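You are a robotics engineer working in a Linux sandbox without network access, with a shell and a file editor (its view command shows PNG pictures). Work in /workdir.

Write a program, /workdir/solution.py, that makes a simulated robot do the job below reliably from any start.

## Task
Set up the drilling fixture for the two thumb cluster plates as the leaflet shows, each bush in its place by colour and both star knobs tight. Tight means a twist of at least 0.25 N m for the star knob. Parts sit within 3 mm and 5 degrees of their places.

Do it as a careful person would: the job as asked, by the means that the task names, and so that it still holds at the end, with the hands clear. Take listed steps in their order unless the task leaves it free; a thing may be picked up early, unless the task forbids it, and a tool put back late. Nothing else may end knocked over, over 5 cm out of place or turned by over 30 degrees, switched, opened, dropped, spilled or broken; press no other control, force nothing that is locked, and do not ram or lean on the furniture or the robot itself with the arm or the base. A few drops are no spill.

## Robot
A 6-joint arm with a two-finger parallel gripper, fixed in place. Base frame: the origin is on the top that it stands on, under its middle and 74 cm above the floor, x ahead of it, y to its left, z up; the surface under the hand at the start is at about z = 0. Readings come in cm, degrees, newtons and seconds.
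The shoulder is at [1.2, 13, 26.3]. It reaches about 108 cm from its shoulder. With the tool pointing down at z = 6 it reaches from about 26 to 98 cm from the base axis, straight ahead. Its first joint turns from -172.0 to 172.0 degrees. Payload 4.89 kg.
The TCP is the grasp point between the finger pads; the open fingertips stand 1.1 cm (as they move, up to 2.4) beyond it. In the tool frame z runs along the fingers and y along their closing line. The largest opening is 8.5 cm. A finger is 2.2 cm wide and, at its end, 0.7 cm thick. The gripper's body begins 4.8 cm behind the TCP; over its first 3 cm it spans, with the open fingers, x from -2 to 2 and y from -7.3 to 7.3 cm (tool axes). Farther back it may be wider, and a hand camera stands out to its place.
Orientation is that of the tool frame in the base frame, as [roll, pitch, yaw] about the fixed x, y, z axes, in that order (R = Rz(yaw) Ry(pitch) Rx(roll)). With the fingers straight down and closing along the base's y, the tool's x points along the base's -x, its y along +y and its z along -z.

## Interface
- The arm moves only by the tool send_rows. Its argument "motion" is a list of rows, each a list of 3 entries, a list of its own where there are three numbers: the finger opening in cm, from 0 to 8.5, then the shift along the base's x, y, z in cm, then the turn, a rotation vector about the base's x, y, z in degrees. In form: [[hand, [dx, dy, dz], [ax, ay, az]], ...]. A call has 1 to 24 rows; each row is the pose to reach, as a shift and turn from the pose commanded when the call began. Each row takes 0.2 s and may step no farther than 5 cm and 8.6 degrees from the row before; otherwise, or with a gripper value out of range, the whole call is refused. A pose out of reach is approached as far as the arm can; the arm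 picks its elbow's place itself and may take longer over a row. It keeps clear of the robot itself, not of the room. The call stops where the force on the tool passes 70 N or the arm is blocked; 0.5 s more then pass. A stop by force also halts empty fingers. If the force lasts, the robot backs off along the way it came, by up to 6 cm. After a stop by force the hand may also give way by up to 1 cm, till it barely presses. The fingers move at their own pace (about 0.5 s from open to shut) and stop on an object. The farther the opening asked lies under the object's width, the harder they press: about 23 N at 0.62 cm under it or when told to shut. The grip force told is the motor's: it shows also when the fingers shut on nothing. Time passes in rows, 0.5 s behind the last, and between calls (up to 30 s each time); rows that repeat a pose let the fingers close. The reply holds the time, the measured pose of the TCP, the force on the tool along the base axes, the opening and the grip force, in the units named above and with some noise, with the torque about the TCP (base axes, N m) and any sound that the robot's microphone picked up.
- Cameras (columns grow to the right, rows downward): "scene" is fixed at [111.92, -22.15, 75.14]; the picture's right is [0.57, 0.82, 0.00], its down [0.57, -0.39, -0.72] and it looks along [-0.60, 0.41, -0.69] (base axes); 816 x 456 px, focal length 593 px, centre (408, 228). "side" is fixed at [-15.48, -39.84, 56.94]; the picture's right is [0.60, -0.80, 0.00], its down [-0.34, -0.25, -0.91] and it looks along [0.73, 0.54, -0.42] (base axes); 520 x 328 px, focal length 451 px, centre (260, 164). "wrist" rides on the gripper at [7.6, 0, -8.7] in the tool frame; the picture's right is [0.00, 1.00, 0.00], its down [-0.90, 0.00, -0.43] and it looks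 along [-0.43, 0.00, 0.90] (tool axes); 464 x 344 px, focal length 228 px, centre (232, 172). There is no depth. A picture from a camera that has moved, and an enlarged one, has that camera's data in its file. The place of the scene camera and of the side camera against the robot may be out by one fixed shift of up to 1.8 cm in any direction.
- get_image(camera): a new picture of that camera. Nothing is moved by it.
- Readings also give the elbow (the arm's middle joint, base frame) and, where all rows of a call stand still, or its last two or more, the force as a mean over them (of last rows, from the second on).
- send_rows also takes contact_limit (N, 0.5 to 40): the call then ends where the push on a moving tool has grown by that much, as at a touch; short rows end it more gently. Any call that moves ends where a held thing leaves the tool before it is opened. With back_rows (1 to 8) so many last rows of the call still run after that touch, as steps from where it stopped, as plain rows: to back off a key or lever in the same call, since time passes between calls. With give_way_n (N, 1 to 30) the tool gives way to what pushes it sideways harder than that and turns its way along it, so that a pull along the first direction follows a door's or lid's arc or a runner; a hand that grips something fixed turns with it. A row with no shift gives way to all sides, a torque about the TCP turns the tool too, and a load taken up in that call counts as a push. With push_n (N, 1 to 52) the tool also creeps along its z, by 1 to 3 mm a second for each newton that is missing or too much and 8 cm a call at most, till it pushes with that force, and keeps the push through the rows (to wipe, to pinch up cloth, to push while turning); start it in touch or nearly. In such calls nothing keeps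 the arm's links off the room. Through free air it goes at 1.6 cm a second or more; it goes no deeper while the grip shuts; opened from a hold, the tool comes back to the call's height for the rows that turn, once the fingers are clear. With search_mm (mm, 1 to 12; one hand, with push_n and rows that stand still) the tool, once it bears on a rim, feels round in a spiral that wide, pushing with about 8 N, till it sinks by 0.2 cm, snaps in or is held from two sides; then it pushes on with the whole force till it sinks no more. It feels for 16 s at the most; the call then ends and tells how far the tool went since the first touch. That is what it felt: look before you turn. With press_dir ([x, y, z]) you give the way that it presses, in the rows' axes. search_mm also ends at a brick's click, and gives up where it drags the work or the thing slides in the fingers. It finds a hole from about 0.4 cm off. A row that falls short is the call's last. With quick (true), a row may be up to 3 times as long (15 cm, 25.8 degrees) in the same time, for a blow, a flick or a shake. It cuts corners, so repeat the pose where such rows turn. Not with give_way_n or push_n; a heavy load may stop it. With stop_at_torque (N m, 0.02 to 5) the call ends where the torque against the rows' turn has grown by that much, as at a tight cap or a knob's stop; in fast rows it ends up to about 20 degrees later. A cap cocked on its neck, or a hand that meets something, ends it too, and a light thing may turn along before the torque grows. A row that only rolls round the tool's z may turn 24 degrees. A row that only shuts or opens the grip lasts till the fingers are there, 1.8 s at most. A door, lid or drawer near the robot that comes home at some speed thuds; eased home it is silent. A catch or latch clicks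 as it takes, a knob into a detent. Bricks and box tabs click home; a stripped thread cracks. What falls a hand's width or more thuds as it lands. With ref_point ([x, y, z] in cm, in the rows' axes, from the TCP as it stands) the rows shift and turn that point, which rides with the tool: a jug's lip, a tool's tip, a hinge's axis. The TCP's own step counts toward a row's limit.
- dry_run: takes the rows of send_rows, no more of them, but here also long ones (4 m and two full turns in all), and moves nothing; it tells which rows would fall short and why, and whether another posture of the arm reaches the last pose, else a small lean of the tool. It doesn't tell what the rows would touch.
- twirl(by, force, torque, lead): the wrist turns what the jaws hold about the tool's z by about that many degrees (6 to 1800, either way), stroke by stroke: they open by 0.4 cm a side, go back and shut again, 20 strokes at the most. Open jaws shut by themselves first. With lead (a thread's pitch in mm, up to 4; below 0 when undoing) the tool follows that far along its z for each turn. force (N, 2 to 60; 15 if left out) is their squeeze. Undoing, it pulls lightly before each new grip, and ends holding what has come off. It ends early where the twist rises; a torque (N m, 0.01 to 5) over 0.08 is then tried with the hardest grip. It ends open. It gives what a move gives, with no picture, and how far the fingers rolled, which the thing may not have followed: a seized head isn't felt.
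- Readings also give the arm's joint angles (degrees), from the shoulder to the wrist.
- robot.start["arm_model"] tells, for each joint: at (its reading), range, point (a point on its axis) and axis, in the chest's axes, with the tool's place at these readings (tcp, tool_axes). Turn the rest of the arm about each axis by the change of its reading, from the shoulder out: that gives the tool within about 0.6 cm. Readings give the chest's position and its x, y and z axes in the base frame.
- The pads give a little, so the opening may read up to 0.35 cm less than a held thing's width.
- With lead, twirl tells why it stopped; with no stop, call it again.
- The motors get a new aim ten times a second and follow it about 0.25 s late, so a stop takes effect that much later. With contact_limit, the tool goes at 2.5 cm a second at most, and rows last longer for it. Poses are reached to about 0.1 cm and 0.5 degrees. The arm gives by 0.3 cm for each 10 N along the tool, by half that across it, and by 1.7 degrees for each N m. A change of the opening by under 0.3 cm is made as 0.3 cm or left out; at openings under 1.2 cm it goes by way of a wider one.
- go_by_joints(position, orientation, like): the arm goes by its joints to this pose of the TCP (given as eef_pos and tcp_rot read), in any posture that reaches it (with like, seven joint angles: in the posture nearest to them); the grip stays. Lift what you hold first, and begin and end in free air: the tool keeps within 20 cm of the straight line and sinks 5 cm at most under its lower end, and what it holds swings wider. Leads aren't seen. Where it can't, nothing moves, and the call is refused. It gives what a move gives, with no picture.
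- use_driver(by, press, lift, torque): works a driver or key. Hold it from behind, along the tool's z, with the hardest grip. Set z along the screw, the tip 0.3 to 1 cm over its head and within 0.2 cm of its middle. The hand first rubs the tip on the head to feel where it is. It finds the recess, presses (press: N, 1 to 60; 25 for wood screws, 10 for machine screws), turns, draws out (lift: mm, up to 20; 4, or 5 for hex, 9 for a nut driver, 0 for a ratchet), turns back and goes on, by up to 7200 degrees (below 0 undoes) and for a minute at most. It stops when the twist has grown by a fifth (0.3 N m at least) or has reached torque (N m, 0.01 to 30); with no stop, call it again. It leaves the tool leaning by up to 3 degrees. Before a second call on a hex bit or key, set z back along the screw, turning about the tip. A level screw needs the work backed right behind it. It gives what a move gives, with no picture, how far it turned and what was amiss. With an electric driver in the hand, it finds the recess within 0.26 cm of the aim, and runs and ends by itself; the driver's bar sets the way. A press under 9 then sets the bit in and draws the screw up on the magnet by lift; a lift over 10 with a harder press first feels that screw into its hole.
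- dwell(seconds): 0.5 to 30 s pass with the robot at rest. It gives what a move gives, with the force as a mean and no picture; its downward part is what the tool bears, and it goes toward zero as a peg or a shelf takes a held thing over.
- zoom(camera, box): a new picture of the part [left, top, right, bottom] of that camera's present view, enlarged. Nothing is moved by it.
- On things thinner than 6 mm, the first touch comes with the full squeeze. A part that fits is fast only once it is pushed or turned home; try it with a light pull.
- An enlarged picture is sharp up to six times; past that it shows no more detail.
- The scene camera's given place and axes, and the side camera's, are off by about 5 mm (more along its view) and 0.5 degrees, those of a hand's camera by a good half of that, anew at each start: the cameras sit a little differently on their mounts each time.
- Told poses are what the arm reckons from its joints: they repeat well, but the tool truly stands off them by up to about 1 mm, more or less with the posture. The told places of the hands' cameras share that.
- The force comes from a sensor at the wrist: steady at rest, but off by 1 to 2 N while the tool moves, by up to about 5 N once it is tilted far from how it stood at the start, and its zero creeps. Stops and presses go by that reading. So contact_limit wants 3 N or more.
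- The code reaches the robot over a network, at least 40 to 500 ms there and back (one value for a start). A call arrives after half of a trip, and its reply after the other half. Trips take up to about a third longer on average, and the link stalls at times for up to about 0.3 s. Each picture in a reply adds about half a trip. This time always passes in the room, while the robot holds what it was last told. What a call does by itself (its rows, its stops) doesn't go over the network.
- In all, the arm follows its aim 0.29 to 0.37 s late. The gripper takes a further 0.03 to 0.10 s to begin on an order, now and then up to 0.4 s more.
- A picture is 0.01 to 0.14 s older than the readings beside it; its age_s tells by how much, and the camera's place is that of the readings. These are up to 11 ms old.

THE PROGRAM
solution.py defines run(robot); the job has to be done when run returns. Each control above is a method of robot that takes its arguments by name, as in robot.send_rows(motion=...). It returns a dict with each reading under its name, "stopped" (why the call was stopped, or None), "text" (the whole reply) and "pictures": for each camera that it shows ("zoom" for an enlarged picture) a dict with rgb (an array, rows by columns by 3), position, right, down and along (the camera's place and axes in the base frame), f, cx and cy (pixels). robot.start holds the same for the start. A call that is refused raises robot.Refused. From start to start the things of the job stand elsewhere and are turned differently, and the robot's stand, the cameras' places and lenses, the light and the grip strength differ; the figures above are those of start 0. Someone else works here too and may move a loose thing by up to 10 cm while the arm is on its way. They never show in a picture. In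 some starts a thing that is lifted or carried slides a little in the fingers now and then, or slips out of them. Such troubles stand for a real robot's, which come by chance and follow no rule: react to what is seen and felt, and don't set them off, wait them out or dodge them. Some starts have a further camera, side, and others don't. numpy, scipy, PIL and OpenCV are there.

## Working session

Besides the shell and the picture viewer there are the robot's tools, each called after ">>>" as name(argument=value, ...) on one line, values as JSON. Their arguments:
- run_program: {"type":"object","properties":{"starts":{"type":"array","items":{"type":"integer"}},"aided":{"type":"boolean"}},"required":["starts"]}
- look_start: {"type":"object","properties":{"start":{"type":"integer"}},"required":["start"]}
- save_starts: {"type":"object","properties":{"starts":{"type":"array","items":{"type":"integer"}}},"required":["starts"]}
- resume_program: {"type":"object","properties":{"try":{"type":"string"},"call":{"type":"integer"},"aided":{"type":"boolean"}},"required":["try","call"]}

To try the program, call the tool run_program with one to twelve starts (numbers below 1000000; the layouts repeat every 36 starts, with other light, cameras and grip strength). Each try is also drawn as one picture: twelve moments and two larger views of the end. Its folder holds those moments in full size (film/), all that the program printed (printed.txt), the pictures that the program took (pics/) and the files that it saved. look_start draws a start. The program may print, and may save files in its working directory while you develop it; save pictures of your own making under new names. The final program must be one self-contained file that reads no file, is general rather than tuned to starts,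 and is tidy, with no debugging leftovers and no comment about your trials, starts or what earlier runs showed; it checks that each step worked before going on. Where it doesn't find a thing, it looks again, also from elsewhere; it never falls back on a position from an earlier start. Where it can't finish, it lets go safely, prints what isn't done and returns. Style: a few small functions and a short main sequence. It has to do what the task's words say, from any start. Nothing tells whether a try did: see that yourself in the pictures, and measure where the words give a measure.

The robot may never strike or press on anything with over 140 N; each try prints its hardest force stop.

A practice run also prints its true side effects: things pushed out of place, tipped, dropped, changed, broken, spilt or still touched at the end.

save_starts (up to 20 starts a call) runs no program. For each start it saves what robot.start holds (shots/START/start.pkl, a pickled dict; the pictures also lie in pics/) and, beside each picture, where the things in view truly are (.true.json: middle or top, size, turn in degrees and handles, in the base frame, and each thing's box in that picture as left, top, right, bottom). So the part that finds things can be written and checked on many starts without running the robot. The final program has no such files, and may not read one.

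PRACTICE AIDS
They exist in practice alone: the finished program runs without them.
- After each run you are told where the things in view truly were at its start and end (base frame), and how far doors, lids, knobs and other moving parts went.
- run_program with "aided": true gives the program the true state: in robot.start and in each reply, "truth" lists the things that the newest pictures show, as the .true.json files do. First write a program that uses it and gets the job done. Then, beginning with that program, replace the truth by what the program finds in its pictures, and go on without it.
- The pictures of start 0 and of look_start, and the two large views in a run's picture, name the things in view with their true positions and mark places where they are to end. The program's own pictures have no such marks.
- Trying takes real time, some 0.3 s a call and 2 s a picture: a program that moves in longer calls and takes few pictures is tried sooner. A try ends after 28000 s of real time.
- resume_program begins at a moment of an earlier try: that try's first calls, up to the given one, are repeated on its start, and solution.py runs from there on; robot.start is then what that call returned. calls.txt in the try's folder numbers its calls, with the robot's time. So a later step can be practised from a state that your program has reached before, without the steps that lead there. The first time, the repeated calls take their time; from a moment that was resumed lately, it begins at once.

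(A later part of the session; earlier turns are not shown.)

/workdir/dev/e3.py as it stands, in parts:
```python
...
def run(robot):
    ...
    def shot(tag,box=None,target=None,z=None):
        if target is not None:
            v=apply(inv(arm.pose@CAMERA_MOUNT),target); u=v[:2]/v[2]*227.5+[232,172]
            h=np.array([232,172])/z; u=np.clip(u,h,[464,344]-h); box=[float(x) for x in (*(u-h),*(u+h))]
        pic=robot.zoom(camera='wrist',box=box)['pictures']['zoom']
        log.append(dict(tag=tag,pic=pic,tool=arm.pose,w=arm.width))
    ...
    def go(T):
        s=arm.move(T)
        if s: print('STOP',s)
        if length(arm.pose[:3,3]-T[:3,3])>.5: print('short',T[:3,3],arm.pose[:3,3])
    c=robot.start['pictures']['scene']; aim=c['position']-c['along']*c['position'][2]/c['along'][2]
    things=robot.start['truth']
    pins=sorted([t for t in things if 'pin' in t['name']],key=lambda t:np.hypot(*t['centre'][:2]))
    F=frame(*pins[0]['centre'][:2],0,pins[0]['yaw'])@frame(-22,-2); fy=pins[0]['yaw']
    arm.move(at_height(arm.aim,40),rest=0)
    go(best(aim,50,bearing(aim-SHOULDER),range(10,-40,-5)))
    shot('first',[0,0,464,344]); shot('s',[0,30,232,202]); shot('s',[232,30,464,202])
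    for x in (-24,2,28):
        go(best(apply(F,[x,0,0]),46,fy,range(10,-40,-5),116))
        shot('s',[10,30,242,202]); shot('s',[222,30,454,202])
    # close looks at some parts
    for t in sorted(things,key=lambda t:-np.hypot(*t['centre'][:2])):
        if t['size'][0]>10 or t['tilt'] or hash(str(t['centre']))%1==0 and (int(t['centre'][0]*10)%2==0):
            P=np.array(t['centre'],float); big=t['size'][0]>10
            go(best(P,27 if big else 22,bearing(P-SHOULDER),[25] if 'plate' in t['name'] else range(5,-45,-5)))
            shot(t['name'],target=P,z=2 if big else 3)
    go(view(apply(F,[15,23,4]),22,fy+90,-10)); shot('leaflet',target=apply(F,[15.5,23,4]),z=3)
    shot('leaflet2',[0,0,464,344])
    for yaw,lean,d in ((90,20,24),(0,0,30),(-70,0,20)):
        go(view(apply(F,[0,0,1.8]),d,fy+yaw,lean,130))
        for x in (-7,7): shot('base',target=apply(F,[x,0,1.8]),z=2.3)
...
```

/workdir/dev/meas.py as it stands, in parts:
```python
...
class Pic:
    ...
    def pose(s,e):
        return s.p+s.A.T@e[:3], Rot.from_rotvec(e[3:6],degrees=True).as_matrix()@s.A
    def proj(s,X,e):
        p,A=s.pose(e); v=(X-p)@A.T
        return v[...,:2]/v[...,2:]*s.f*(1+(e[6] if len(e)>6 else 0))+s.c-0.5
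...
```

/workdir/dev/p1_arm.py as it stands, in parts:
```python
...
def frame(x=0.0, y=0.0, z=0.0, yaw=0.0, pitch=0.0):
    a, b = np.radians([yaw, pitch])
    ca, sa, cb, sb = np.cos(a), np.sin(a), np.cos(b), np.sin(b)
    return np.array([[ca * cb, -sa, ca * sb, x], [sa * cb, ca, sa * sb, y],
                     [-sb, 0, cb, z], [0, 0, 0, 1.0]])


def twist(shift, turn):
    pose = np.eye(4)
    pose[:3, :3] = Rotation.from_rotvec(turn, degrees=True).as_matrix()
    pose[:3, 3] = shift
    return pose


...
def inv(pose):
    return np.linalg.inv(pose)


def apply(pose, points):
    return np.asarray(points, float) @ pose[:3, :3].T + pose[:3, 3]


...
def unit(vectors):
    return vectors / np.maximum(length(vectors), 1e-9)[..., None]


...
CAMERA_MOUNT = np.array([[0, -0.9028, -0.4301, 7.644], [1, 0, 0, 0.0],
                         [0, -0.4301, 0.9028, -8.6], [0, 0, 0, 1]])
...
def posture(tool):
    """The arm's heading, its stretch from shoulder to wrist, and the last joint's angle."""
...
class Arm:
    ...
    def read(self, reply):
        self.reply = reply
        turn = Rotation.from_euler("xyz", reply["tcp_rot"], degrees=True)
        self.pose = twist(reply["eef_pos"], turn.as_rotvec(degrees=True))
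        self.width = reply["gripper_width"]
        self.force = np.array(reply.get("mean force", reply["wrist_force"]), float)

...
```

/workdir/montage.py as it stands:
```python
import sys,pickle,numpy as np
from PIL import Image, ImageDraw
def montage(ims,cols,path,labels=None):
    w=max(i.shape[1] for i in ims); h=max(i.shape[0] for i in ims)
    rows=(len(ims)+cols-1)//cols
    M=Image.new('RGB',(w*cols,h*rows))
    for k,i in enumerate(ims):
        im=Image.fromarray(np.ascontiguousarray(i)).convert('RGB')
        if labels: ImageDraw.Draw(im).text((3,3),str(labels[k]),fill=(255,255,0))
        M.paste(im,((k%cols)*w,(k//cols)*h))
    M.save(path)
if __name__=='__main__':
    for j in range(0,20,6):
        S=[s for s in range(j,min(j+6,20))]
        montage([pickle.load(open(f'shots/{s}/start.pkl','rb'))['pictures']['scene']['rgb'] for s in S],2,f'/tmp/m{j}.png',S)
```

View /tmp/a.png

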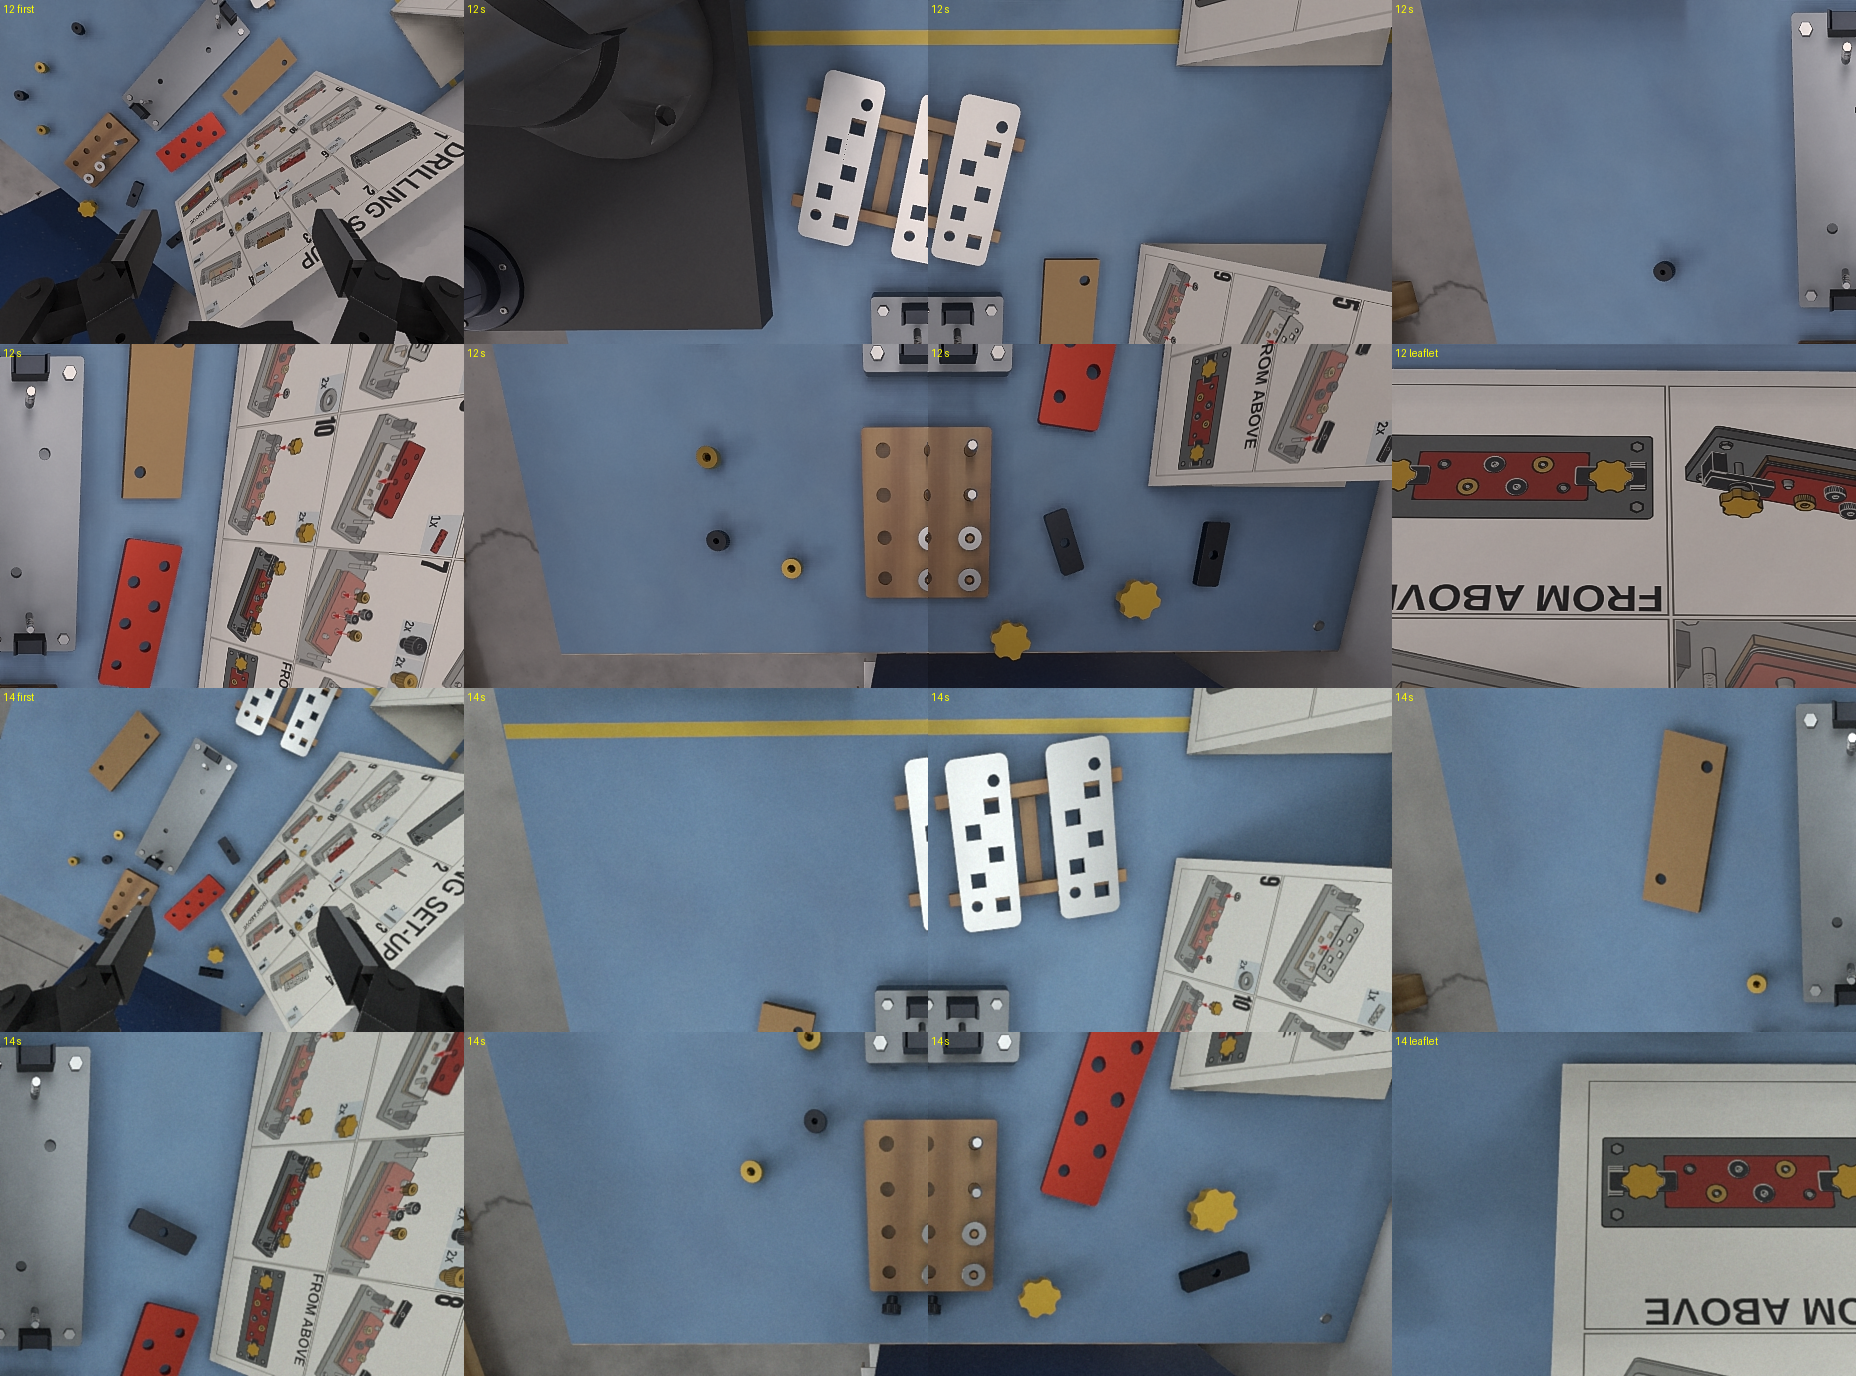

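```bash
cd /workdir/dev; python3 - <<'EOF'
s=open('e3.py').read()
s=s.replace("shot('s',[0,30,232,202]); shot('s',[232,30,464,202])","shot('s',[0,0,276,205]); shot('s',[188,0,464,205])")
s=s.replace("shot('s',[10,30,242,202]); shot('s',[222,30,454,202])","shot('s',[0,0,276,205]); shot('s',[188,0,464,205])")
s=s.replace("46,fy,range(10,-40,-5),116","44,fy,range(10,-40,-5),102")
s=s.replace("print('short',T[:3,3],arm.pose[:3,3])","print('short',T[:3,3],arm.pose[:3,3],posture(T),arm.reply['text'][:600]); arm.aim=arm.pose")
s=s.replace("        if t['size'][0]>10 or t['tilt'] or hash(str(t['centre']))%1==0 and (int(t['centre'][0]*10)%2==0):","        if True:")
open('e3.py','w').write(s)
EOF
cat p1_arm.py e3.py > ../solution.py
```

```text
(no output)
```

>>> run_program(starts=[4,5,6,8,10,13,16,17], aided=true)

```text
start 4: the program ran to its end; ended at 62 s after 58 calls; force stops 0; side effects: none; picture: runs/009_start4/film.png
truly, at the start (base frame, cm): backing board middle [29.3, -24.6, 0.5], turned 161.0 degrees; thumb cluster plate middle [37.1, -3.8, 1.6], turned -43.0 degrees; thumb cluster plate middle [43.3, 3.0, 1.6], turned -41.0 degrees; drill template middle [68.7, -29.2, 0.5], turned -50.0 degrees; wide drill bush middle [50.5, -37.6, 1.0], turned -25.0 degrees; narrow drill bush middle [53.4, -51.7, 1.0], turned 54.0 degrees; narrow drill bush middle [52.7, -56.9, 1.0], turned 167.0 degrees; wide drill bush middle [54.3, -42.5, 1.0], turned 174.0 degrees; locating pin middle [66.9, -37.9, 3.0], turned -43.0 degrees; clamp strap middle [55.3, -14.3, 0.5], turned 70.0 degrees; clamp washer middle [72.8, -43.4, 2.2], turned -43.0 degrees; locating pin middle [69.9, -40.6, 3.0], turned -43.0 degrees; clamp strap middle [88.3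, -44.4, 0.5], turned -144.0 degrees; clamp washer middle [75.7, -46.1, 2.2], turned -43.0 degrees; star knob middle [79.4, -39.6, 1.3], turned 63.0 degrees; star knob middle [81.6, -31.8, 1.3], turned -56.0 degrees
truly, at the end (base frame, cm): backing board middle [29.3, -24.6, 0.5], turned 161.0 degrees; thumb cluster plate middle [37.1, -3.8, 1.6], turned -43.0 degrees; thumb cluster plate middle [43.3, 3.0, 1.6], turned -41.0 degrees; drill template middle [68.7, -29.2, 0.5], turned -50.0 degrees; wide drill bush middle [50.5, -37.6, 1.0], turned -25.0 degrees; narrow drill bush middle [53.4, -51.7, 1.0], turned 54.0 degrees; narrow drill bush middle [52.7, -56.9, 1.0], turned 167.0 degrees; wide drill bush middle [54.3, -42.5, 1.0], turned 174.0 degrees; locating pin middle [66.9, -37.9, 3.0], turned -43.0 degrees; clamp strap middle [55.3, -14.3, 0.5], turned 70.0 degrees; clamp washer middle [72.8, -43.4, 2.2], turned -43.0 degrees; locating pin middle [69.9, -40.6, 3.0], turned -43.0 degrees; clamp strap middle [88.3, -44.4, 0.5], turned -144.0 degrees; clamp washer middle [75.7, -46.1, 2.2], turned -43.0 degrees; star knob middle [79.4, -39.6, 1.3], turned 63.0 degrees; star knob middle [81.6, -31.8, 1.3], turned -56.0 degrees

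start 5: the program ran to its end; ended at 67 s after 58 calls; force stops 0; side effects: none; picture: runs/009_start5/film.png
truly, at the start (base frame, cm): backing board middle [52.0, 30.0, 0.5], turned 168.0 degrees; thumb cluster plate middle [33.6, 12.8, 1.6], turned 17.0 degrees; thumb cluster plate middle [30.7, 21.6, 1.6], turned 19.0 degrees; drill template middle [70.5, 27.9, 0.5], turned -16.0 degrees; wide drill bush middle [86.8, 11.5, 1.6], turned 4.0 degrees; narrow drill bush middle [74.9, 11.3, 1.0], turned 92.0 degrees; narrow drill bush middle [95.3, 24.2, 1.0], turned -86.0 degrees; wide drill bush middle [90.8, 11.7, 1.6], turned 4.0 degrees; locating pin middle [82.5, 15.6, 3.0], turned 4.0 degrees; clamp strap middle [84.4, 33.0, 0.5], turned 153.0 degrees; clamp washer middle [90.5, 16.1, 2.2], turned 4.0 degrees; locating pin middle [86.5, 15.9, 3.0], turned 4.0 degrees; clamp strap middle [64.5, 0.3, 0.5], turned 132.0 degrees; clamp washer middle [94.5, 16.4, 2.2], turned 4.0 degrees; star knob middle [88.5, 22.8, 1.3], turned -83.0 degrees; star knob middle [94.1, 37.3, 1.3], turned 163.0 degrees
truly, at the end (base frame, cm): backing board middle [52.0, 30.0, 0.5], turned 168.0 degrees; thumb cluster plate middle [33.6, 12.8, 1.6], turned 17.0 degrees; thumb cluster plate middle [30.7, 21.6, 1.6], turned 19.0 degrees; drill template middle [70.5, 27.9, 0.5], turned -16.0 degrees; wide drill bush middle [86.8, 11.5, 1.6], turned 4.0 degrees; narrow drill bush middle [74.9, 11.3, 1.0], turned 92.0 degrees; narrow drill bush middle [95.3, 24.2, 1.0], turned -86.0 degrees; wide drill bush middle [90.8, 11.7, 1.6], turned 4.0 degrees; locating pin middle [82.5, 15.6, 3.0], turned 4.0 degrees; clamp strap middle [84.4, 33.0, 0.5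], turned 153.0 degrees; clamp washer middle [90.5, 16.1, 2.2], turned 4.0 degrees; locating pin middle [86.5, 15.9, 3.0], turned 4.0 degrees; clamp strap middle [64.5, 0.3, 0.5], turned 132.0 degrees; clamp washer middle [94.5, 16.4, 2.2], turned 4.0 degrees; star knob middle [88.5, 22.8, 1.3], turned -83.0 degrees; star knob middle [94.1, 37.3, 1.3], turned 163.0 degrees

start 6: the program ran to its end; ended at 59 s after 58 calls; force stops 0; side effects: none; picture: runs/009_start6/film.png
truly, at the start (base frame, cm): backing board middle [45.7, 40.4, 0.5], turned -5.0 degrees; thumb cluster plate middle [29.3, 18.0, 1.6], turned 3.0 degrees; thumb cluster plate middle [28.7, 27.2, 1.6], turned 5.0 degrees; drill template middle [72.9, 41.3, 0.5], turned 6.0 degrees; wide drill bush middle [70.1, 19.4, 1.0], turned -131.0 degrees; narrow drill bush middle [80.8, 34.8, 1.0], turned 47.0 degrees; narrow drill bush middle [82.3, 10.5, 1.0], turned 173.0 degrees; wide drill bush middle [90.0, 15.7, 1.0], turned 151.0 degrees; locating pin middle [79.9, 29.7, 3.0], turned 0.0 degrees; clamp strap middle [63.2, 3.8, 0.5], turned 50.0 degrees; clamp washer middle [87.9, 29.7, 2.2], turned 0.0 degrees; locating pin middle [83.9, 29.7, 3.0], turned 0.0 degrees; clamp strap middle [61.7, 17.7, 0.5], turned -117.0 degrees; clamp washer middle [91.9, 29.7, 2.2], turned 0.0 degrees; star knob middle [85.7, 52.0, 1.3], turned -134.0 degrees; star knob middle [93.0, 49.5, 1.3], turned -178.0 degrees
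truly, at the end (base frame, cm): backing board middle [45.7, 40.4, 0.5], turned -5.0 degrees; thumb cluster plate middle [29.3, 18.0, 1.6], turned 3.0 degrees; thumb cluster plate middle [28.7, 27.2, 1.6], turned 5.0 degrees; drill template middle [72.9, 41.3, 0.5], turned 6.0 degrees; wide drill bush middle [70.1, 19.4, 1.0], turned -131.0 degrees; narrow drill bush middle [80.8, 34.8, 1.0], turned 47.0 degrees; narrow drill bush middle [82.3, 10.5, 1.0], turned 173.0 degrees; wide drill bush middle [90.0, 15.7, 1.0], turned 151.0 degrees; locating pin middle [79.9, 29.7, 3.0], turned 0.0 degrees; clamp strap middle [63.2, 3.8, 0.5], turned 50.0 degrees; clamp washer middle [87.9, 29.7, 2.2], turned 0.0 degrees; locating pin middle [83.9, 29.7, 3.0], turned 0.0 degrees; clamp strap middle [61.7, 17.7, 0.5], turned -117.0 degrees; clamp washer middle [91.9, 29.7, 2.2], turned 0.0 degrees; star knob middle [85.7, 52.0, 1.3], turned -134.0 degrees; star knob middle [93.0, 49.5, 1.3], turned -178.0 degrees
short [81.55997235 46.64614137 15.58341775] [83.13 37.47 15.55] (np.float64(23.940841519472325), np.float64(90.36769960419825), np.float64(-7.029543654279077)) time_s: 29.3
eef_pos: [83.13, 37.47, 15.55]
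tcp_rot: [-179.1, -12.4, -154.5]
wrist_force: [1.1, 0.3, -0.1]
wrist_torque: [-0.04, 0.17, 0.01]
gripper_width: 8.51
gripper_force: 0.0
joint angles: [17.6, 76.3, 0.0, 6.4, 70.6, 92.5, -7.7]
elbow: [45.1, 13.2, 36.41]
out of reach, approached as far as the arm can: row 2 (row 2: joint 3 at its end (1 is at the shoulder); short by 1.6 cm and 2.0 degrees)
joints allow a turn about the tool's z of: [180.0, -160.0]
chest position: [-0.02, 0.01, 26.31]
chest axes: [[1.0, 0.0001, 0.0], [-0.0001, 1.0, 0.0], [0.0, 0.0, 1.0]]

start 8: the program ran to its end; ended at 71 s after 58 calls; force stops 0; side effects: none; picture: runs/009_start8/film.png
truly, at the start (base frame, cm): backing board middle [37.9, -28.2, 0.5], turned 110.0 degrees; thumb cluster plate middle [26.5, -14.4, 1.6], turned -7.0 degrees; thumb cluster plate middle [27.4, -5.3, 1.6], turned -5.0 degrees; drill template middle [76.4, -31.1, 0.5], turned 151.0 degrees; wide drill bush middle [52.7, -41.2, 1.0], turned 109.0 degrees; narrow drill bush middle [69.2, -35.4, 1.0], turned 146.0 degrees; narrow drill bush middle [72.4, -50.7, 1.6], turned -45.0 degrees; wide drill bush middle [58.0, -48.4, 1.0], turned 175.0 degrees; locating pin middle [67.0, -39.1, 3.0], turned -45.0 degrees; clamp strap middle [68.0, -59.0, 0.5], turned -154.0 degrees; clamp washer middle [72.6, -44.7, 2.2], turned -45.0 degrees; locating pin middle [69.8, -41.9, 3.0], turned -45.0 degrees; clamp strap middle [91.5, -31.6, 0.5], turned -122.0 degrees; clamp washer middle [75.5, -47.6, 2.2], turned -45.0 degrees; star knob middle [82.4, -44.5, 1.3], turned -60.0 degrees; star knob middle [87.2, -38.6, 1.3], turned -39.0 degrees
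truly, at the end (base frame, cm): backing board middle [37.9, -28.2, 0.5], turned 110.0 degrees; thumb cluster plate middle [26.5, -14.4, 1.6], turned -7.0 degrees; thumb cluster plate middle [27.4, -5.3, 1.6], turned -5.0 degrees; drill template middle [76.4, -31.1, 0.5], turned 151.0 degrees; wide drill bush middle [52.7, -41.2, 1.0], turned 109.0 degrees; narrow drill bush middle [69.2, -35.4, 1.0], turned 146.0 degrees; narrow drill bush middle [72.4, -50.7, 1.6], turned -45.0 degrees; wide drill bush middle [58.0, -48.4, 1.0], turned 175.0 degrees; locating pin middle [67.0, -39.1, 3.0], turned -45.0 degrees; clamp strap middle [68.0, -59.0, 0.5], turned -154.0 degrees; clamp washer middle [72.6, -44.7, 2.2], turned -45.0 degrees; locating pin middle [69.8, -41.9, 3.0], turned -45.0 degrees; clamp strap middle [91.5, -31.6, 0.5], turned -122.0 degrees; clamp washer middle [75.5, -47.6, 2.2], turned -45.0 degrees; star knob middle [82.4, -44.5, 1.3], turned -60.0 degrees; star knob middle [87.2, -38.6, 1.3], turned -39.0 degrees
short [ 85.70933217 -35.21250327  15.58341775] [ 80.39 -42.07  15.21] (np.float64(-31.7145596293346), np.float64(88.71862995183979), np.float64(-7.150252088079468)) time_s: 35.8
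eef_pos: [80.39, -42.07, 15.21]
tcp_rot: [-179.1, -13.5, 150.4]
wrist_force: [-1.0, 0.0, -0.2]
wrist_torque: [-0.01, -0.14, 0.0]
gripper_width: 8.53
gripper_force: 0.1
joint angles: [-37.7, 79.1, 0.0, 1.1, 67.0, 92.8, -7.9]
elbow: [39.39, -25.0, 34.41]
out of reach, approached as far as the arm can: row 2 (row 2: joint 3 at its end (1 is at the shoulder); short by 1.0 cm and 2.0 degrees)
joints allow a turn about the tool's z of: [180.0, -160.0]
chest position: [0.0, -0.0, 26.31]
chest axes: [[1.0, 0.0, 0.0], [0.0, 1.0, 0.0], [0.0, 0.0, 1.0]]

start 10: the program ran to its end; ended at 83 s after 58 calls; force stops 0; side effects: none; picture: runs/009_start10/film.png
truly, at the start (base frame, cm): backing board middle [44.1, 14.6, 0.5], turned -140.0 degrees; thumb cluster plate middle [20.6, 22.4, 1.6], turned -13.0 degrees; thumb cluster plate middle [22.5, 31.4, 1.6], turned -11.0 degrees; drill template middle [59.8, 38.4, 0.5], turned -4.0 degrees; wide drill bush middle [72.1, 15.8, 1.0], turned -146.0 degrees; narrow drill bush middle [77.0, 14.1, 1.0], turned -19.0 degrees; narrow drill bush middle [86.4, 19.1, 1.0], turned -78.0 degrees; wide drill bush middle [82.4, 17.9, 1.0], turned 102.0 degrees; locating pin middle [70.0, 29.7, 3.0], turned 0.0 degrees; clamp strap middle [37.2, 37.8, 0.5], turned -168.0 degrees; clamp washer middle [78.0, 29.7, 2.2], turned 0.0 degrees; locating pin middle [74.0, 29.7, 3.0], turned 0.0 degrees; clamp strap middle [70.2, 51.0, 0.5], turned -30.0 degrees; clamp washer middle [82.0, 29.7, 2.2], turned 0.0 degrees; star knob middle [74.2, 37.3, 1.3], turned 29.0 degrees; star knob middle [86.0, 43.0, 1.3], turned 128.0 degrees
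truly, at the end (base frame, cm): backing board middle [44.1, 14.6, 0.5], turned -140.0 degrees; thumb cluster plate middle [20.6, 22.4, 1.6], turned -13.0 degrees; thumb cluster plate middle [22.5, 31.4, 1.6], turned -11.0 degrees; drill template middle [59.8, 38.4, 0.5], turned -4.0 degrees; wide drill bush middle [72.1, 15.8, 1.0], turned -146.0 degrees; narrow drill bush middle [77.0, 14.1, 1.0], turned -19.0 degrees; narrow drill bush middle [86.4, 19.1, 1.0], turned -78.0 degrees; wide drill bush middle [82.4, 17.9, 1.0], turned 102.0 degrees; locating pin middle [70.0, 29.7, 3.0], turned 0.0 degrees; clamp strap middle [37.2, 37.8, 0.5], turned -168.0 degrees; clamp washer middle [78.0, 29.7, 2.2], turned 0.0 degrees; locating pin middle [74.0, 29.7, 3.0], turned 0.0 degrees; clamp strap middle [70.2, 51.0, 0.5], turned -30.0 degrees; clamp washer middle [82.0, 29.7, 2.2], turned 0.0 degrees; star knob middle [74.2, 37.3, 1.3], turned 29.0 degrees; star knob middle [86.0, 43.0, 1.3], turned 128.0 degrees

start 13: the program ran to its end; ended at 59 s after 58 calls; force stops 0; side effects: none; picture: runs/009_start13/film.png
truly, at the start (base frame, cm): backing board middle [52.0, 5.2, 0.5], turned 114.0 degrees; thumb cluster plate middle [31.2, 10.6, 1.6], turned -57.0 degrees; thumb cluster plate middle [38.8, 15.8, 1.6], turned -55.0 degrees; drill template middle [66.9, -10.7, 0.5], turned -50.0 degrees; wide drill bush middle [66.7, -30.9, 1.6], turned -45.0 degrees; narrow drill bush middle [40.8, -29.4, 1.0], turned -114.0 degrees; narrow drill bush middle [57.3, -37.0, 1.0], turned 100.0 degrees; wide drill bush middle [61.1, -42.5, 1.0], turned 130.0 degrees; locating pin middle [67.0, -24.9, 3.0], turned -45.0 degrees; clamp strap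 middle [50.6, -27.2, 0.5], turned -154.0 degrees; clamp washer middle [72.6, -30.6, 2.2], turned -45.0 degrees; locating pin middle [69.8, -27.8, 3.0], turned -45.0 degrees; clamp strap middle [84.1, -21.4, 0.5], turned 18.0 degrees; clamp washer middle [75.5, -33.4, 2.2], turned -45.0 degrees; star knob middle [76.9, -24.8, 1.3], turned -54.0 degrees; star knob middle [92.9, -18.7, 1.3], turned -167.0 degrees
truly, at the end (base frame, cm): backing board middle [52.0, 5.2, 0.5], turned 114.0 degrees; thumb cluster plate middle [31.2, 10.6, 1.6], turned -57.0 degrees; thumb cluster plate middle [38.8, 15.8, 1.6], turned -55.0 degrees; drill template middle [66.9, -10.7, 0.5], turned -50.0 degrees; wide drill bush middle [66.7, -30.9, 1.6], turned -45.0 degrees; narrow drill bush middle [40.8, -29.4, 1.0], turned -114.0 degrees; narrow drill bush middle [57.3, -37.0, 1.0], turned 100.0 degrees; wide drill bush middle [61.1, -42.5, 1.0], turned 130.0 degrees; locating pin middle [67.0, -24.9, 3.0], turned -45.0 degrees; clamp strap middle [50.6, -27.2, 0.5], turned -154.0 degrees; clamp washer middle [72.6, -30.6, 2.2], turned -45.0 degrees; locating pin middle [69.8, -27.8, 3.0], turned -45.0 degrees; clamp strap middle [84.1, -21.4, 0.5], turned 18.0 degrees; clamp washer middle [75.5, -33.4, 2.2], turned -45.0 degrees; star knob middle [76.9, -24.8, 1.3], turned -54.0 degrees; star knob middle [92.9, -18.7, 1.3], turned -167.0 degrees

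start 16: the program ran to its end; ended at 72 s after 58 calls; force stops 0; side effects: none; picture: runs/009_start16/film.png
truly, at the start (base frame, cm): backing board middle [61.3, -4.9, 0.5], turned -42.0 degrees; thumb cluster plate middle [30.3, -5.2, 1.6], turned -79.0 degrees; thumb cluster plate middle [39.3, -3.3, 1.6], turned -77.0 degrees; drill template middle [75.8, -21.2, 0.5], turned -61.0 degrees; wide drill bush middle [57.1, -42.4, 1.0], turned 102.0 degrees; narrow drill bush middle [60.6, -32.6, 1.0], turned -126.0 degrees; narrow drill bush middle [68.7, -54.4, 1.0], turned -134.0 degrees; wide drill bush middle [62.2, -46.3, 1.0], turned 41.0 degrees; locating pin middle [74.0, -32.0, 3.0], turned -45.0 degrees; clamp strap middle [99.5, -23.6, 0.5], turned 113.0 degrees; clamp washer middle [79.7, -37.7, 2.2], turned -45.0 degrees; locating pin middle [76.9, -34.9, 3.0], turned -45.0 degrees; clamp strap middle [51.3, -24.3, 0.5], turned -172.0 degrees; clamp washer middle [82.5, -40.5, 2.2], turned -45.0 degrees; star knob middle [89.6, -36.9, 1.3], turned -41.0 degrees; star knob middle [85.4, -30.6, 1.3], turned -22.0 degrees
truly, at the end (base frame, cm): backing board middle [61.3, -4.9, 0.5], turned -42.0 degrees; thumb cluster plate middle [30.3, -5.2, 1.6], turned -79.0 degrees; thumb cluster plate middle [39.3, -3.3, 1.6], turned -77.0 degrees; drill template middle [75.8, -21.2, 0.5], turned -61.0 degrees; wide drill bush middle [57.1, -42.4, 1.0], turned 102.0 degrees; narrow drill bush middle [60.6, -32.6, 1.0], turned -126.0 degrees; narrow drill bush middle [68.7, -54.4, 1.0], turned -134.0 degrees; wide drill bush middle [62.2, -46.3, 1.0], turned 41.0 degrees; locating pin middle [74.0, -32.0, 3.0], turned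 -45.0 degrees; clamp strap middle [99.5, -23.6, 0.5], turned 113.0 degrees; clamp washer middle [79.7, -37.7, 2.2], turned -45.0 degrees; locating pin middle [76.9, -34.9, 3.0], turned -45.0 degrees; clamp strap middle [51.3, -24.3, 0.5], turned -172.0 degrees; clamp washer middle [82.5, -40.5, 2.2], turned -45.0 degrees; star knob middle [89.6, -36.9, 1.3], turned -41.0 degrees; star knob middle [85.4, -30.6, 1.3], turned -22.0 degrees
short [ 85.53799403 -24.15767154  15.58341775] [ 83.88 -26.26  15.63] (np.float64(-25.11663996336768), np.float64(84.72643015668608), np.float64(-7.460595512230096)) time_s: 38.2
eef_pos: [83.88, -26.26, 15.63]
tcp_rot: [-179.5, -20.3, 161.2]
wrist_force: [0.0, -0.9, -0.5]
wrist_torque: [0.13, 0.01, -0.04]
gripper_width: 8.51
gripper_force: 0.0
joint angles: [-27.0, 77.1, 0.0, 4.2, 61.3, 93.3, -7.7]
elbow: [43.19, -18.18, 35.81]
out of reach, approached as far as the arm can: row 3 (row 3: joint 3 at its end (1 is at the shoulder); short by 2.7 cm and 5.0 degrees)
joints allow a turn about the tool's z of: [180.0, -160.0]
chest position: [0.02, 0.0, 26.31]
chest axes: [[1.0, 0.0001, 0.0], [-0.0001, 1.0, 0.0], [0.0, 0.0, 1.0]]

start 17: the program ran to its end; ended at 68 s after 58 calls; force stops 0; side effects: none; picture: runs/009_start17/film.png
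truly, at the start (base frame, cm): backing board middle [50.4, 10.3, 0.5], turned 1.0 degrees; thumb cluster plate middle [29.1, 15.8, 1.6], turned -24.0 degrees; thumb cluster plate middle [32.7, 24.3, 1.6], turned -22.0 degrees; drill template middle [62.6, 36.3, 0.5], turned -2.0 degrees; wide drill bush middle [72.6, 17.0, 1.0], turned -74.0 degrees; narrow drill bush middle [64.8, 14.1, 1.0], turned -98.0 degrees; narrow drill bush middle [95.5, 20.6, 0.9], turned -66.0 degrees; wide drill bush middle [86.6, 29.2, 1.0], turned -134.0 degrees; locating pin middle [79.9, 24.7, 3.0], turned 0.0 degrees; clamp strap middle [65.3, 7.7, 0.5], turned 175.0 degrees; clamp washer middle [87.9, 24.7, 2.2], turned 0.0 degrees; locating pin middle [83.9, 24.7, 3.0], turned 0.0 degrees; clamp strap middle [86.2, 36.4, 0.5], turned -140.0 degrees; clamp washer middle [91.9, 24.7, 2.2], turned 0.0 degrees; star knob middle [95.5, 34.4, 1.3], turned 24.0 degrees; star knob middle [88.2, 44.5, 1.3], turned 107.0 degrees
truly, at the end (base frame, cm): backing board middle [50.4, 10.3, 0.5], turned 1.0 degrees; thumb cluster plate middle [29.1, 15.8, 1.6], turned -24.0 degrees; thumb cluster plate middle [32.7, 24.3, 1.6], turned -22.0 degrees; drill template middle [62.6, 36.3, 0.5], turned -2.0 degrees; wide drill bush middle [72.6, 17.0, 1.0], turned -74.0 degrees; narrow drill bush middle [64.8, 14.1, 1.0], turned -98.0 degrees; narrow drill bush middle [95.5, 20.6, 0.9], turned -66.0 degrees; wide drill bush middle [86.6, 29.2, 1.0], turned -134.0 degrees; locating pin middle [79.9, 24.7, 3.0], turned 0.0 degrees; clamp strap middle [65.3, 7.7, 0.5], turned 175.0 degrees; clamp washer middle [87.9, 24.7, 2.2], turned 0.0 degrees; locating pin middle [83.9, 24.7, 3.0], turned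 0.0 degrees; clamp strap middle [86.2, 36.4, 0.5], turned -140.0 degrees; clamp washer middle [91.9, 24.7, 2.2], turned 0.0 degrees; star knob middle [95.5, 34.4, 1.3], turned 24.0 degrees; star knob middle [88.2, 44.5, 1.3], turned 107.0 degrees
```

```bash
cd /workdir; python3 - <<EOF
import pickle,sys,numpy as np,glob
from montage import montage
ims=[];lab=[]
for f in sorted(glob.glob('runs/00[89]*/log.pkl')):
    L=pickle.load(open(f,'rb'))['log']
    K=[l for l in L if l['tag'] in ('leaflet',)]
    ims+=[l['pic']['rgb'][40:250] for l in K]; lab+=[f[5:16] for l in K]
montage(ims,4,'/tmp/a.png',lab)
EOF
```

```text
(no output)
```

View /tmp/a.png

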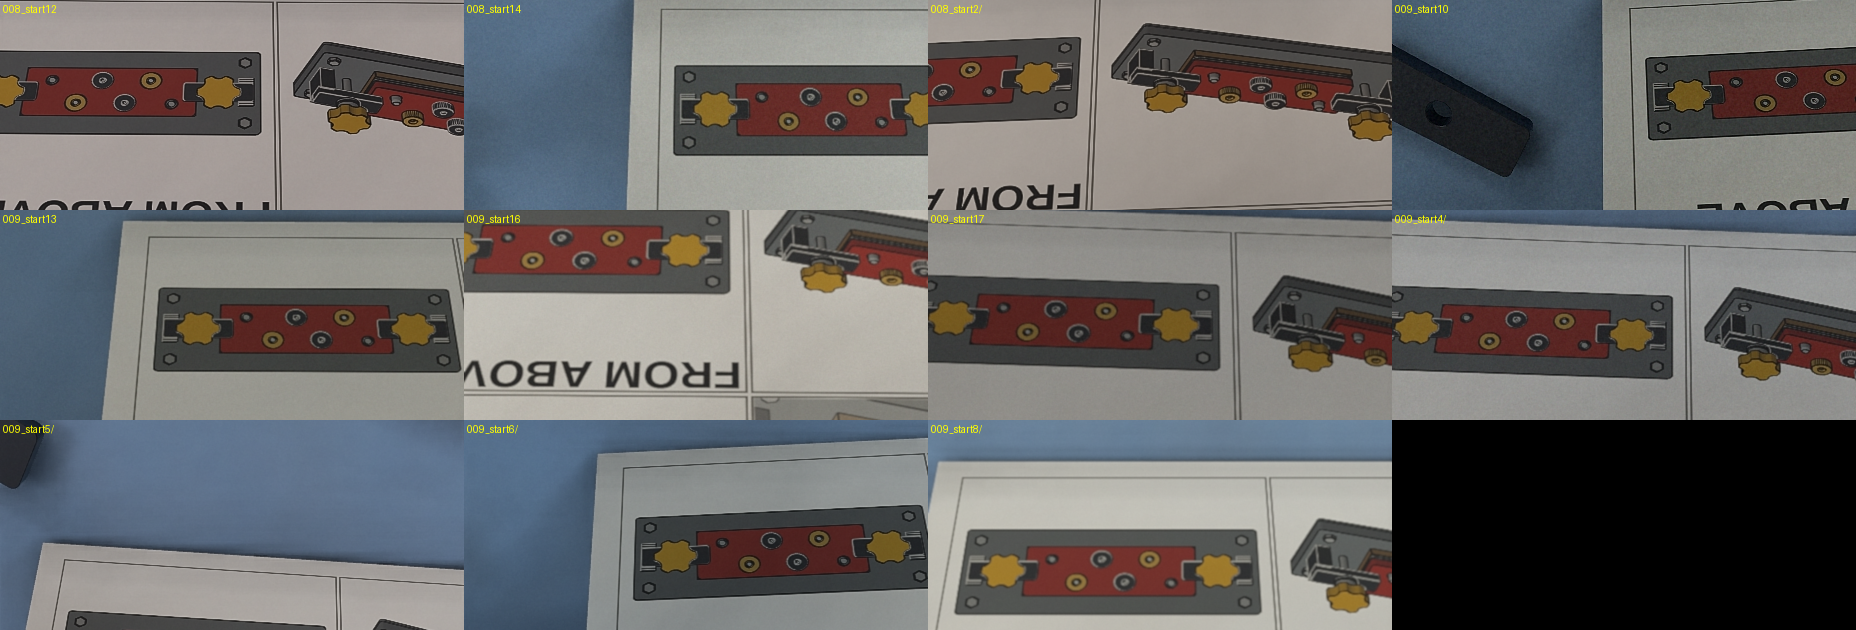

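```bash
cd /workdir/dev
cat > c1.py <<'EOF'
import pickle,glob,numpy as np,cv2
from meas import Pic
np.set_printoptions(precision=2,suppress=True,linewidth=200)
off={'backing board':(0,0),'thumb cluster plate':(-5.5,-1),'drill template':(6.5,1),'clamp strap':(1.8,0),'clamp washer':(.8,0),'locating pin':(0,0),'wide drill bush':(.7,0),'narrow drill bush':(.7,0),'star knob':(0,0)}
S={}
for f in sorted(glob.glob('../runs/00[89]*/log.pkl')):
    D=pickle.load(open(f,'rb')); B=[]
    for l in D['log']:
        im=np.log(l['pic']['rgb'].astype(float)+4); b=im[...,2]-im[...,0]; m=(b>.25)&(b<.95)&(im[...,1]>3.8)&(abs(im[...,1]-(im[...,0]+im[...,2])/2)<.15)
        if m.mean()>.25 and l['tag']=='s': B.append(np.median(im[m],0))
    B=np.array(B); b0=np.median(B,0); print(f[8:20],np.exp(b0).round(),'B-R %.2f'%(b0[2]-b0[0]),'spread',B[:,1].std().round(2),(B[:,2]-B[:,0]).std().round(3))
    for l in D['log']:
        P=Pic(l['pic']); im=cv2.blur(np.log(l['pic']['rgb'].astype(np.float32)+4),(3,3))-b0
        pts=[(t['name'],np.array([*(t['centre'][:2]+np.array([[np.cos(a:=np.radians(t['yaw'])),-np.sin(a)],[np.sin(a),np.cos(a)]])@off[t['name']]),t['foot_top_z'][1]])) for t in D['truth'] if not t['tilt']]
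        pts+=[('base',(D['F']@[x,0,1.8,1])[:3]) for x in (0,)]+[('rack',(D['F']@[28,0,1.6,1])[:3])]
        for n,X in pts:
            u=P.proj(X,np.zeros(6)).round().astype(int)
            if 3<u[0]<460 and 3<u[1]<340 and (l['tag']==n or (l['tag']=='s' and (X-P.p)[2]/np.linalg.norm(X-P.p)<-.85)):
                v=im[u[1],u[0]]; S.setdefault(n,[]).append([(v[0]-v[2])/(b0[2]-b0[0]),v[1]-(v[0]+v[2])/2,v[1],v[0]-v[1]])
for n,v in S.items():
    v=np.array(v); print(n.ljust(20),len(v),*[np.percentile(v[:,k],[2,10,50,90,98]) for k in range(3)])
EOF
python3 c1.py
```

```text
008_start12/ [ 94. 112. 135.] B-R 0.36 spread 0.1 0.011
008_start14/ [ 99. 124. 149.] B-R 0.41 spread 0.06 0.005
008_start2/l [ 91. 108. 130.] B-R 0.36 spread 0.06 0.01
009_start10/ [ 76.  95. 114.] B-R 0.40 spread 0.04 0.006
009_start13/ [ 81. 101. 120.] B-R 0.39 spread 0.05 0.004
009_start16/ [114. 137. 161.] B-R 0.35 spread 0.09 0.016
009_start17/ [ 79.  98. 119.] B-R 0.41 spread 0.05 0.006
009_start4/l [ 87. 108. 133.] B-R 0.43 spread 0.06 0.005
009_start5/l [103. 125. 151.] B-R 0.38 spread 0.06 0.008
009_start6/l [ 87. 111. 137.] B-R 0.46 spread 0.1 0.011
009_start8/l [107. 131. 154.] B-R 0.36 spread 0.06 0.006
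drill template       39 [3.71 3.82 4.39 4.58 4.81] [-0.45 -0.44 -0.42 -0.39 -0.36] [-0.93 -0.87 -0.73 -0.45 -0.37]
locating pin         87 [0.76 0.86 0.97 1.33 1.92] [-0.03 -0.02 -0.01 -0.    0.  ] [-0.46 -0.31  0.19  0.66  0.84]
clamp strap          53 [0.4  0.52 0.6  0.71 0.75] [-0.06 -0.05 -0.03 -0.02 -0.01] [-1.28 -1.2  -0.81 -0.62 -0.44]
base                 104 [0.01 0.75 0.86 0.95 0.97] [-0.02 -0.01 -0.01 -0.    0.  ] [-0.17 -0.04  0.14  0.33  0.41]
backing board        42 [2.04 2.17 2.42 2.58 2.63] [0.03 0.04 0.05 0.06 0.07] [-0.13 -0.11 -0.03  0.12  0.18]
thumb cluster plate  70 [0.86 0.9  0.98 1.06 1.12] [-0.01 -0.01 -0.01  0.    0.  ] [-0.08  0.17  0.53  0.7   0.75]
narrow drill bush    54 [0.05 0.11 0.51 0.67 0.77] [-0.06 -0.05 -0.03  0.    0.01] [-1.17 -1.02 -0.76 -0.11 -0.02]
wide drill bush      64 [-0.01  1.2   2.89  3.41  3.5 ] [0.   0.04 0.2  0.25 0.26] [-0.44 -0.26  0.05  0.38  0.52]
rack                 25 [2.01 2.03 2.29 2.48 2.56] [-0.01 -0.01  0.01  0.02  0.03] [-0.27 -0.25 -0.15 -0.04  0.02]
clamp washer         81 [0.78 0.86 0.98 1.06 1.11] [-0.02 -0.02 -0.01 -0.   -0.  ] [-0.28 -0.17  0.04  0.41  0.59]
star knob            42 [3.2  3.39 3.88 4.33 4.4 ] [0.28 0.29 0.33 0.37 0.38] [-0.18 -0.1   0.12  0.28  0.3 ]
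```

```bash
cd /workdir/dev; cat > p2_pic.py <<'EOF'

# ---------------------------------------------------------------- pictures

FOCAL, PICTURE = 227.5, np.array([464, 344])
CLEAR_ROWS = 205            # above this row the open fingers hide nothing


class Picture:
    """A picture of the hand camera, with the tool's pose and opening at that moment."""

    def __init__(self, data, opening, mount_error):
        self.rgb = data["rgb"].astype(np.float32)
        self.smooth = cv2.GaussianBlur(np.sqrt(self.rgb), (0, 0), 0.9)
        self.focal, self.centre = data["f"], np.array([data["cx"], data["cy"]]) - 0.5
        axes = Rotation.from_matrix(np.array([data["right"], data["down"], data["along"]]).T)
        self.told = twist(data["position"], axes.as_rotvec(degrees=True))
        self.tool = self.told @ inv(CAMERA_MOUNT)
        self.opening = opening
        self.correct(mount_error)

    def correct(self, mount_error):
        self.camera = self.told @ mount_error
        self.eye, self.to_camera = self.camera[:3, 3], inv(self.camera)

    def pixels(self, points):
        v = apply(self.to_camera, points)
        return v[..., :2] / np.maximum(v[..., 2:], 1e-3) * self.focal + self.centre

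    def inside(self, pixels, margin=1):
        size = np.array(self.rgb.shape[1::-1])
        return ((pixels >= margin) & (pixels <= size - 1 - margin)).all(-1)

    def shifted(self, point, z):
        """The point at height z that is seen where this one is."""
        return self.eye + (point - self.eye) * (z - self.eye[2]) / (point[2] - self.eye[2])

    def colours(self, points):
        u = self.pixels(points).astype(np.float32).reshape(-1, points.shape[-2], 2)
        return cv2.remap(self.rgb, u, None, cv2.INTER_LINEAR).reshape(points.shape)


def bench_colour(pictures):
    """The logarithm of the blue bench's colour in this light."""
    c = np.log(np.vstack([p.rgb[::3, ::3].reshape(-1, 3) for p in pictures]) + 4)
    blue = c[:, 2] - c[:, 0]
    return np.median(c[(blue > 0.22) & (blue < 0.9) & (c[:, 1] > 3.8)], axis=0)


def colour_classes(rgb, bench):
    """How well each colour fits each class, from 0 to 1; the bench serves as the reference."""
    def over(value, limit, soft):
        return np.clip((value - limit) / soft + 0.5, 0, 1)
    red, green, blue = np.moveaxis(np.log(rgb + 4) - bench, -1, 0)
    warm = (red - blue) / (bench[2] - bench[0])         # 0 on the bench, 1 on neutral grey
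    olive = green - (red + blue) / 2
    neutral = 1 - over(warm, 1.55, 0.3)
    dark = neutral * np.maximum(over(warm, 0.28, 0.2) * over(-green, 0.36, 0.2),
                                over(-green, 0.85, 0.3))
    coloured = (1 - neutral) * (1 - over(-green, 1.7, 0.4))
    yellow = coloured * over(olive, 0.115, 0.05)
    crimson = coloured * over(-olive, 0.17, 0.1)
    grey = neutral * over(warm, 0.48, 0.25) * (1 - dark)
    return {"dark": dark, "grey": grey, "yellow": yellow, "red": crimson,
            "gold": np.maximum(yellow, over(warm, 1.15, 0.2) * over(green, 0.3, 0.2)),
            "wood": np.clip(coloured - yellow - crimson, 0, 1),
            "bench": np.clip(neutral - dark - grey, 0, 1)}


class TopView:
    """Pictures laid flat on a level plane, and sorted into colour classes."""

    def __init__(self, pictures, bench, centre, size, scale):
        self.pictures, self.pose, self.scale = pictures, centre, scale
        self.size = np.round(np.array(size) * scale).astype(int)
        points = self.points(np.stack(np.meshgrid(*map(np.arange, self.size)), -1))
        self.rgb = np.zeros(points.shape, np.float32)
        self.source = np.full(points.shape[:2], -1)
        steepest = np.full(points.shape[:2], 0.55)
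        for i, picture in enumerate(pictures):
            steep = unit(picture.eye - points)[..., 2]
            take = picture.inside(picture.pixels(points)) & (steep > steepest)
            self.rgb[take] = picture.colours(points)[take]
            self.source[take], steepest[take] = i, steep[take]
        self.seen = (self.source >= 0).astype(np.float32)
        classes = colour_classes(cv2.GaussianBlur(self.rgb, (0, 0), 0.7), bench)
        self.classes = {name: (c * self.seen).astype(np.float32) for name, c in classes.items()}

    def points(self, cells):
        xy = (np.asarray(cells) - (self.size - 1) / 2) / self.scale
        return apply(self.pose, np.concatenate([xy, np.zeros_like(xy[..., :1])], -1))

    def cells(self, points):
        return apply(inv(self.pose), points)[..., :2] * self.scale + (self.size - 1) / 2

EOF
cat > devlib.py <<'EOF'
import pickle,glob,sys,json
sys.path.append('/workdir')
from montage import montage
src=''.join(open(f).read() for f in sorted(glob.glob('/workdir/dev/p[0-9]_*.py')))
open('/tmp/prog.py','w').write(src); sys.path.append('/tmp')
from prog import *
np.set_printoptions(precision=2,suppress=True,linewidth=200)
COL=dict(dark=(0,0,0),grey=(200,200,200),yellow=(255,255,0),red=(255,0,0),wood=(160,100,30),bench=(60,110,200))
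def paint(C): return np.clip(sum(C[k][...,None]*np.array(v) for k,v in COL.items()),0,255).astype(np.uint8)
def surveys():
    for f in sorted(glob.glob('/workdir/runs/009*/log.pkl'))+sorted(glob.glob('/workdir/runs/008*/log.pkl')):
        D=pickle.load(open(f,'rb'))
        for l in D['log']: l['P']=Picture(l['pic'],l['w'],np.eye(4))
        D['name']=f.split('/')[-2][9:]; D['S']=[l['P'] for l in D['log'] if l['tag']=='s']; D['bench']=bench_colour(D['S'])
        yield D
EOF
cat > c2.py <<'EOF'
from devlib import *
ims=[]
for D in surveys():
    V=TopView(D['S'][2:],D['bench'],D['F']@frame(3,3,1.2),(100,70),6)
    ims.append(paint(V.classes)[::-1])
montage(ims[:9],3,'/tmp/a.png')
EOF
python3 c2.py
```

```text
(no output)
```

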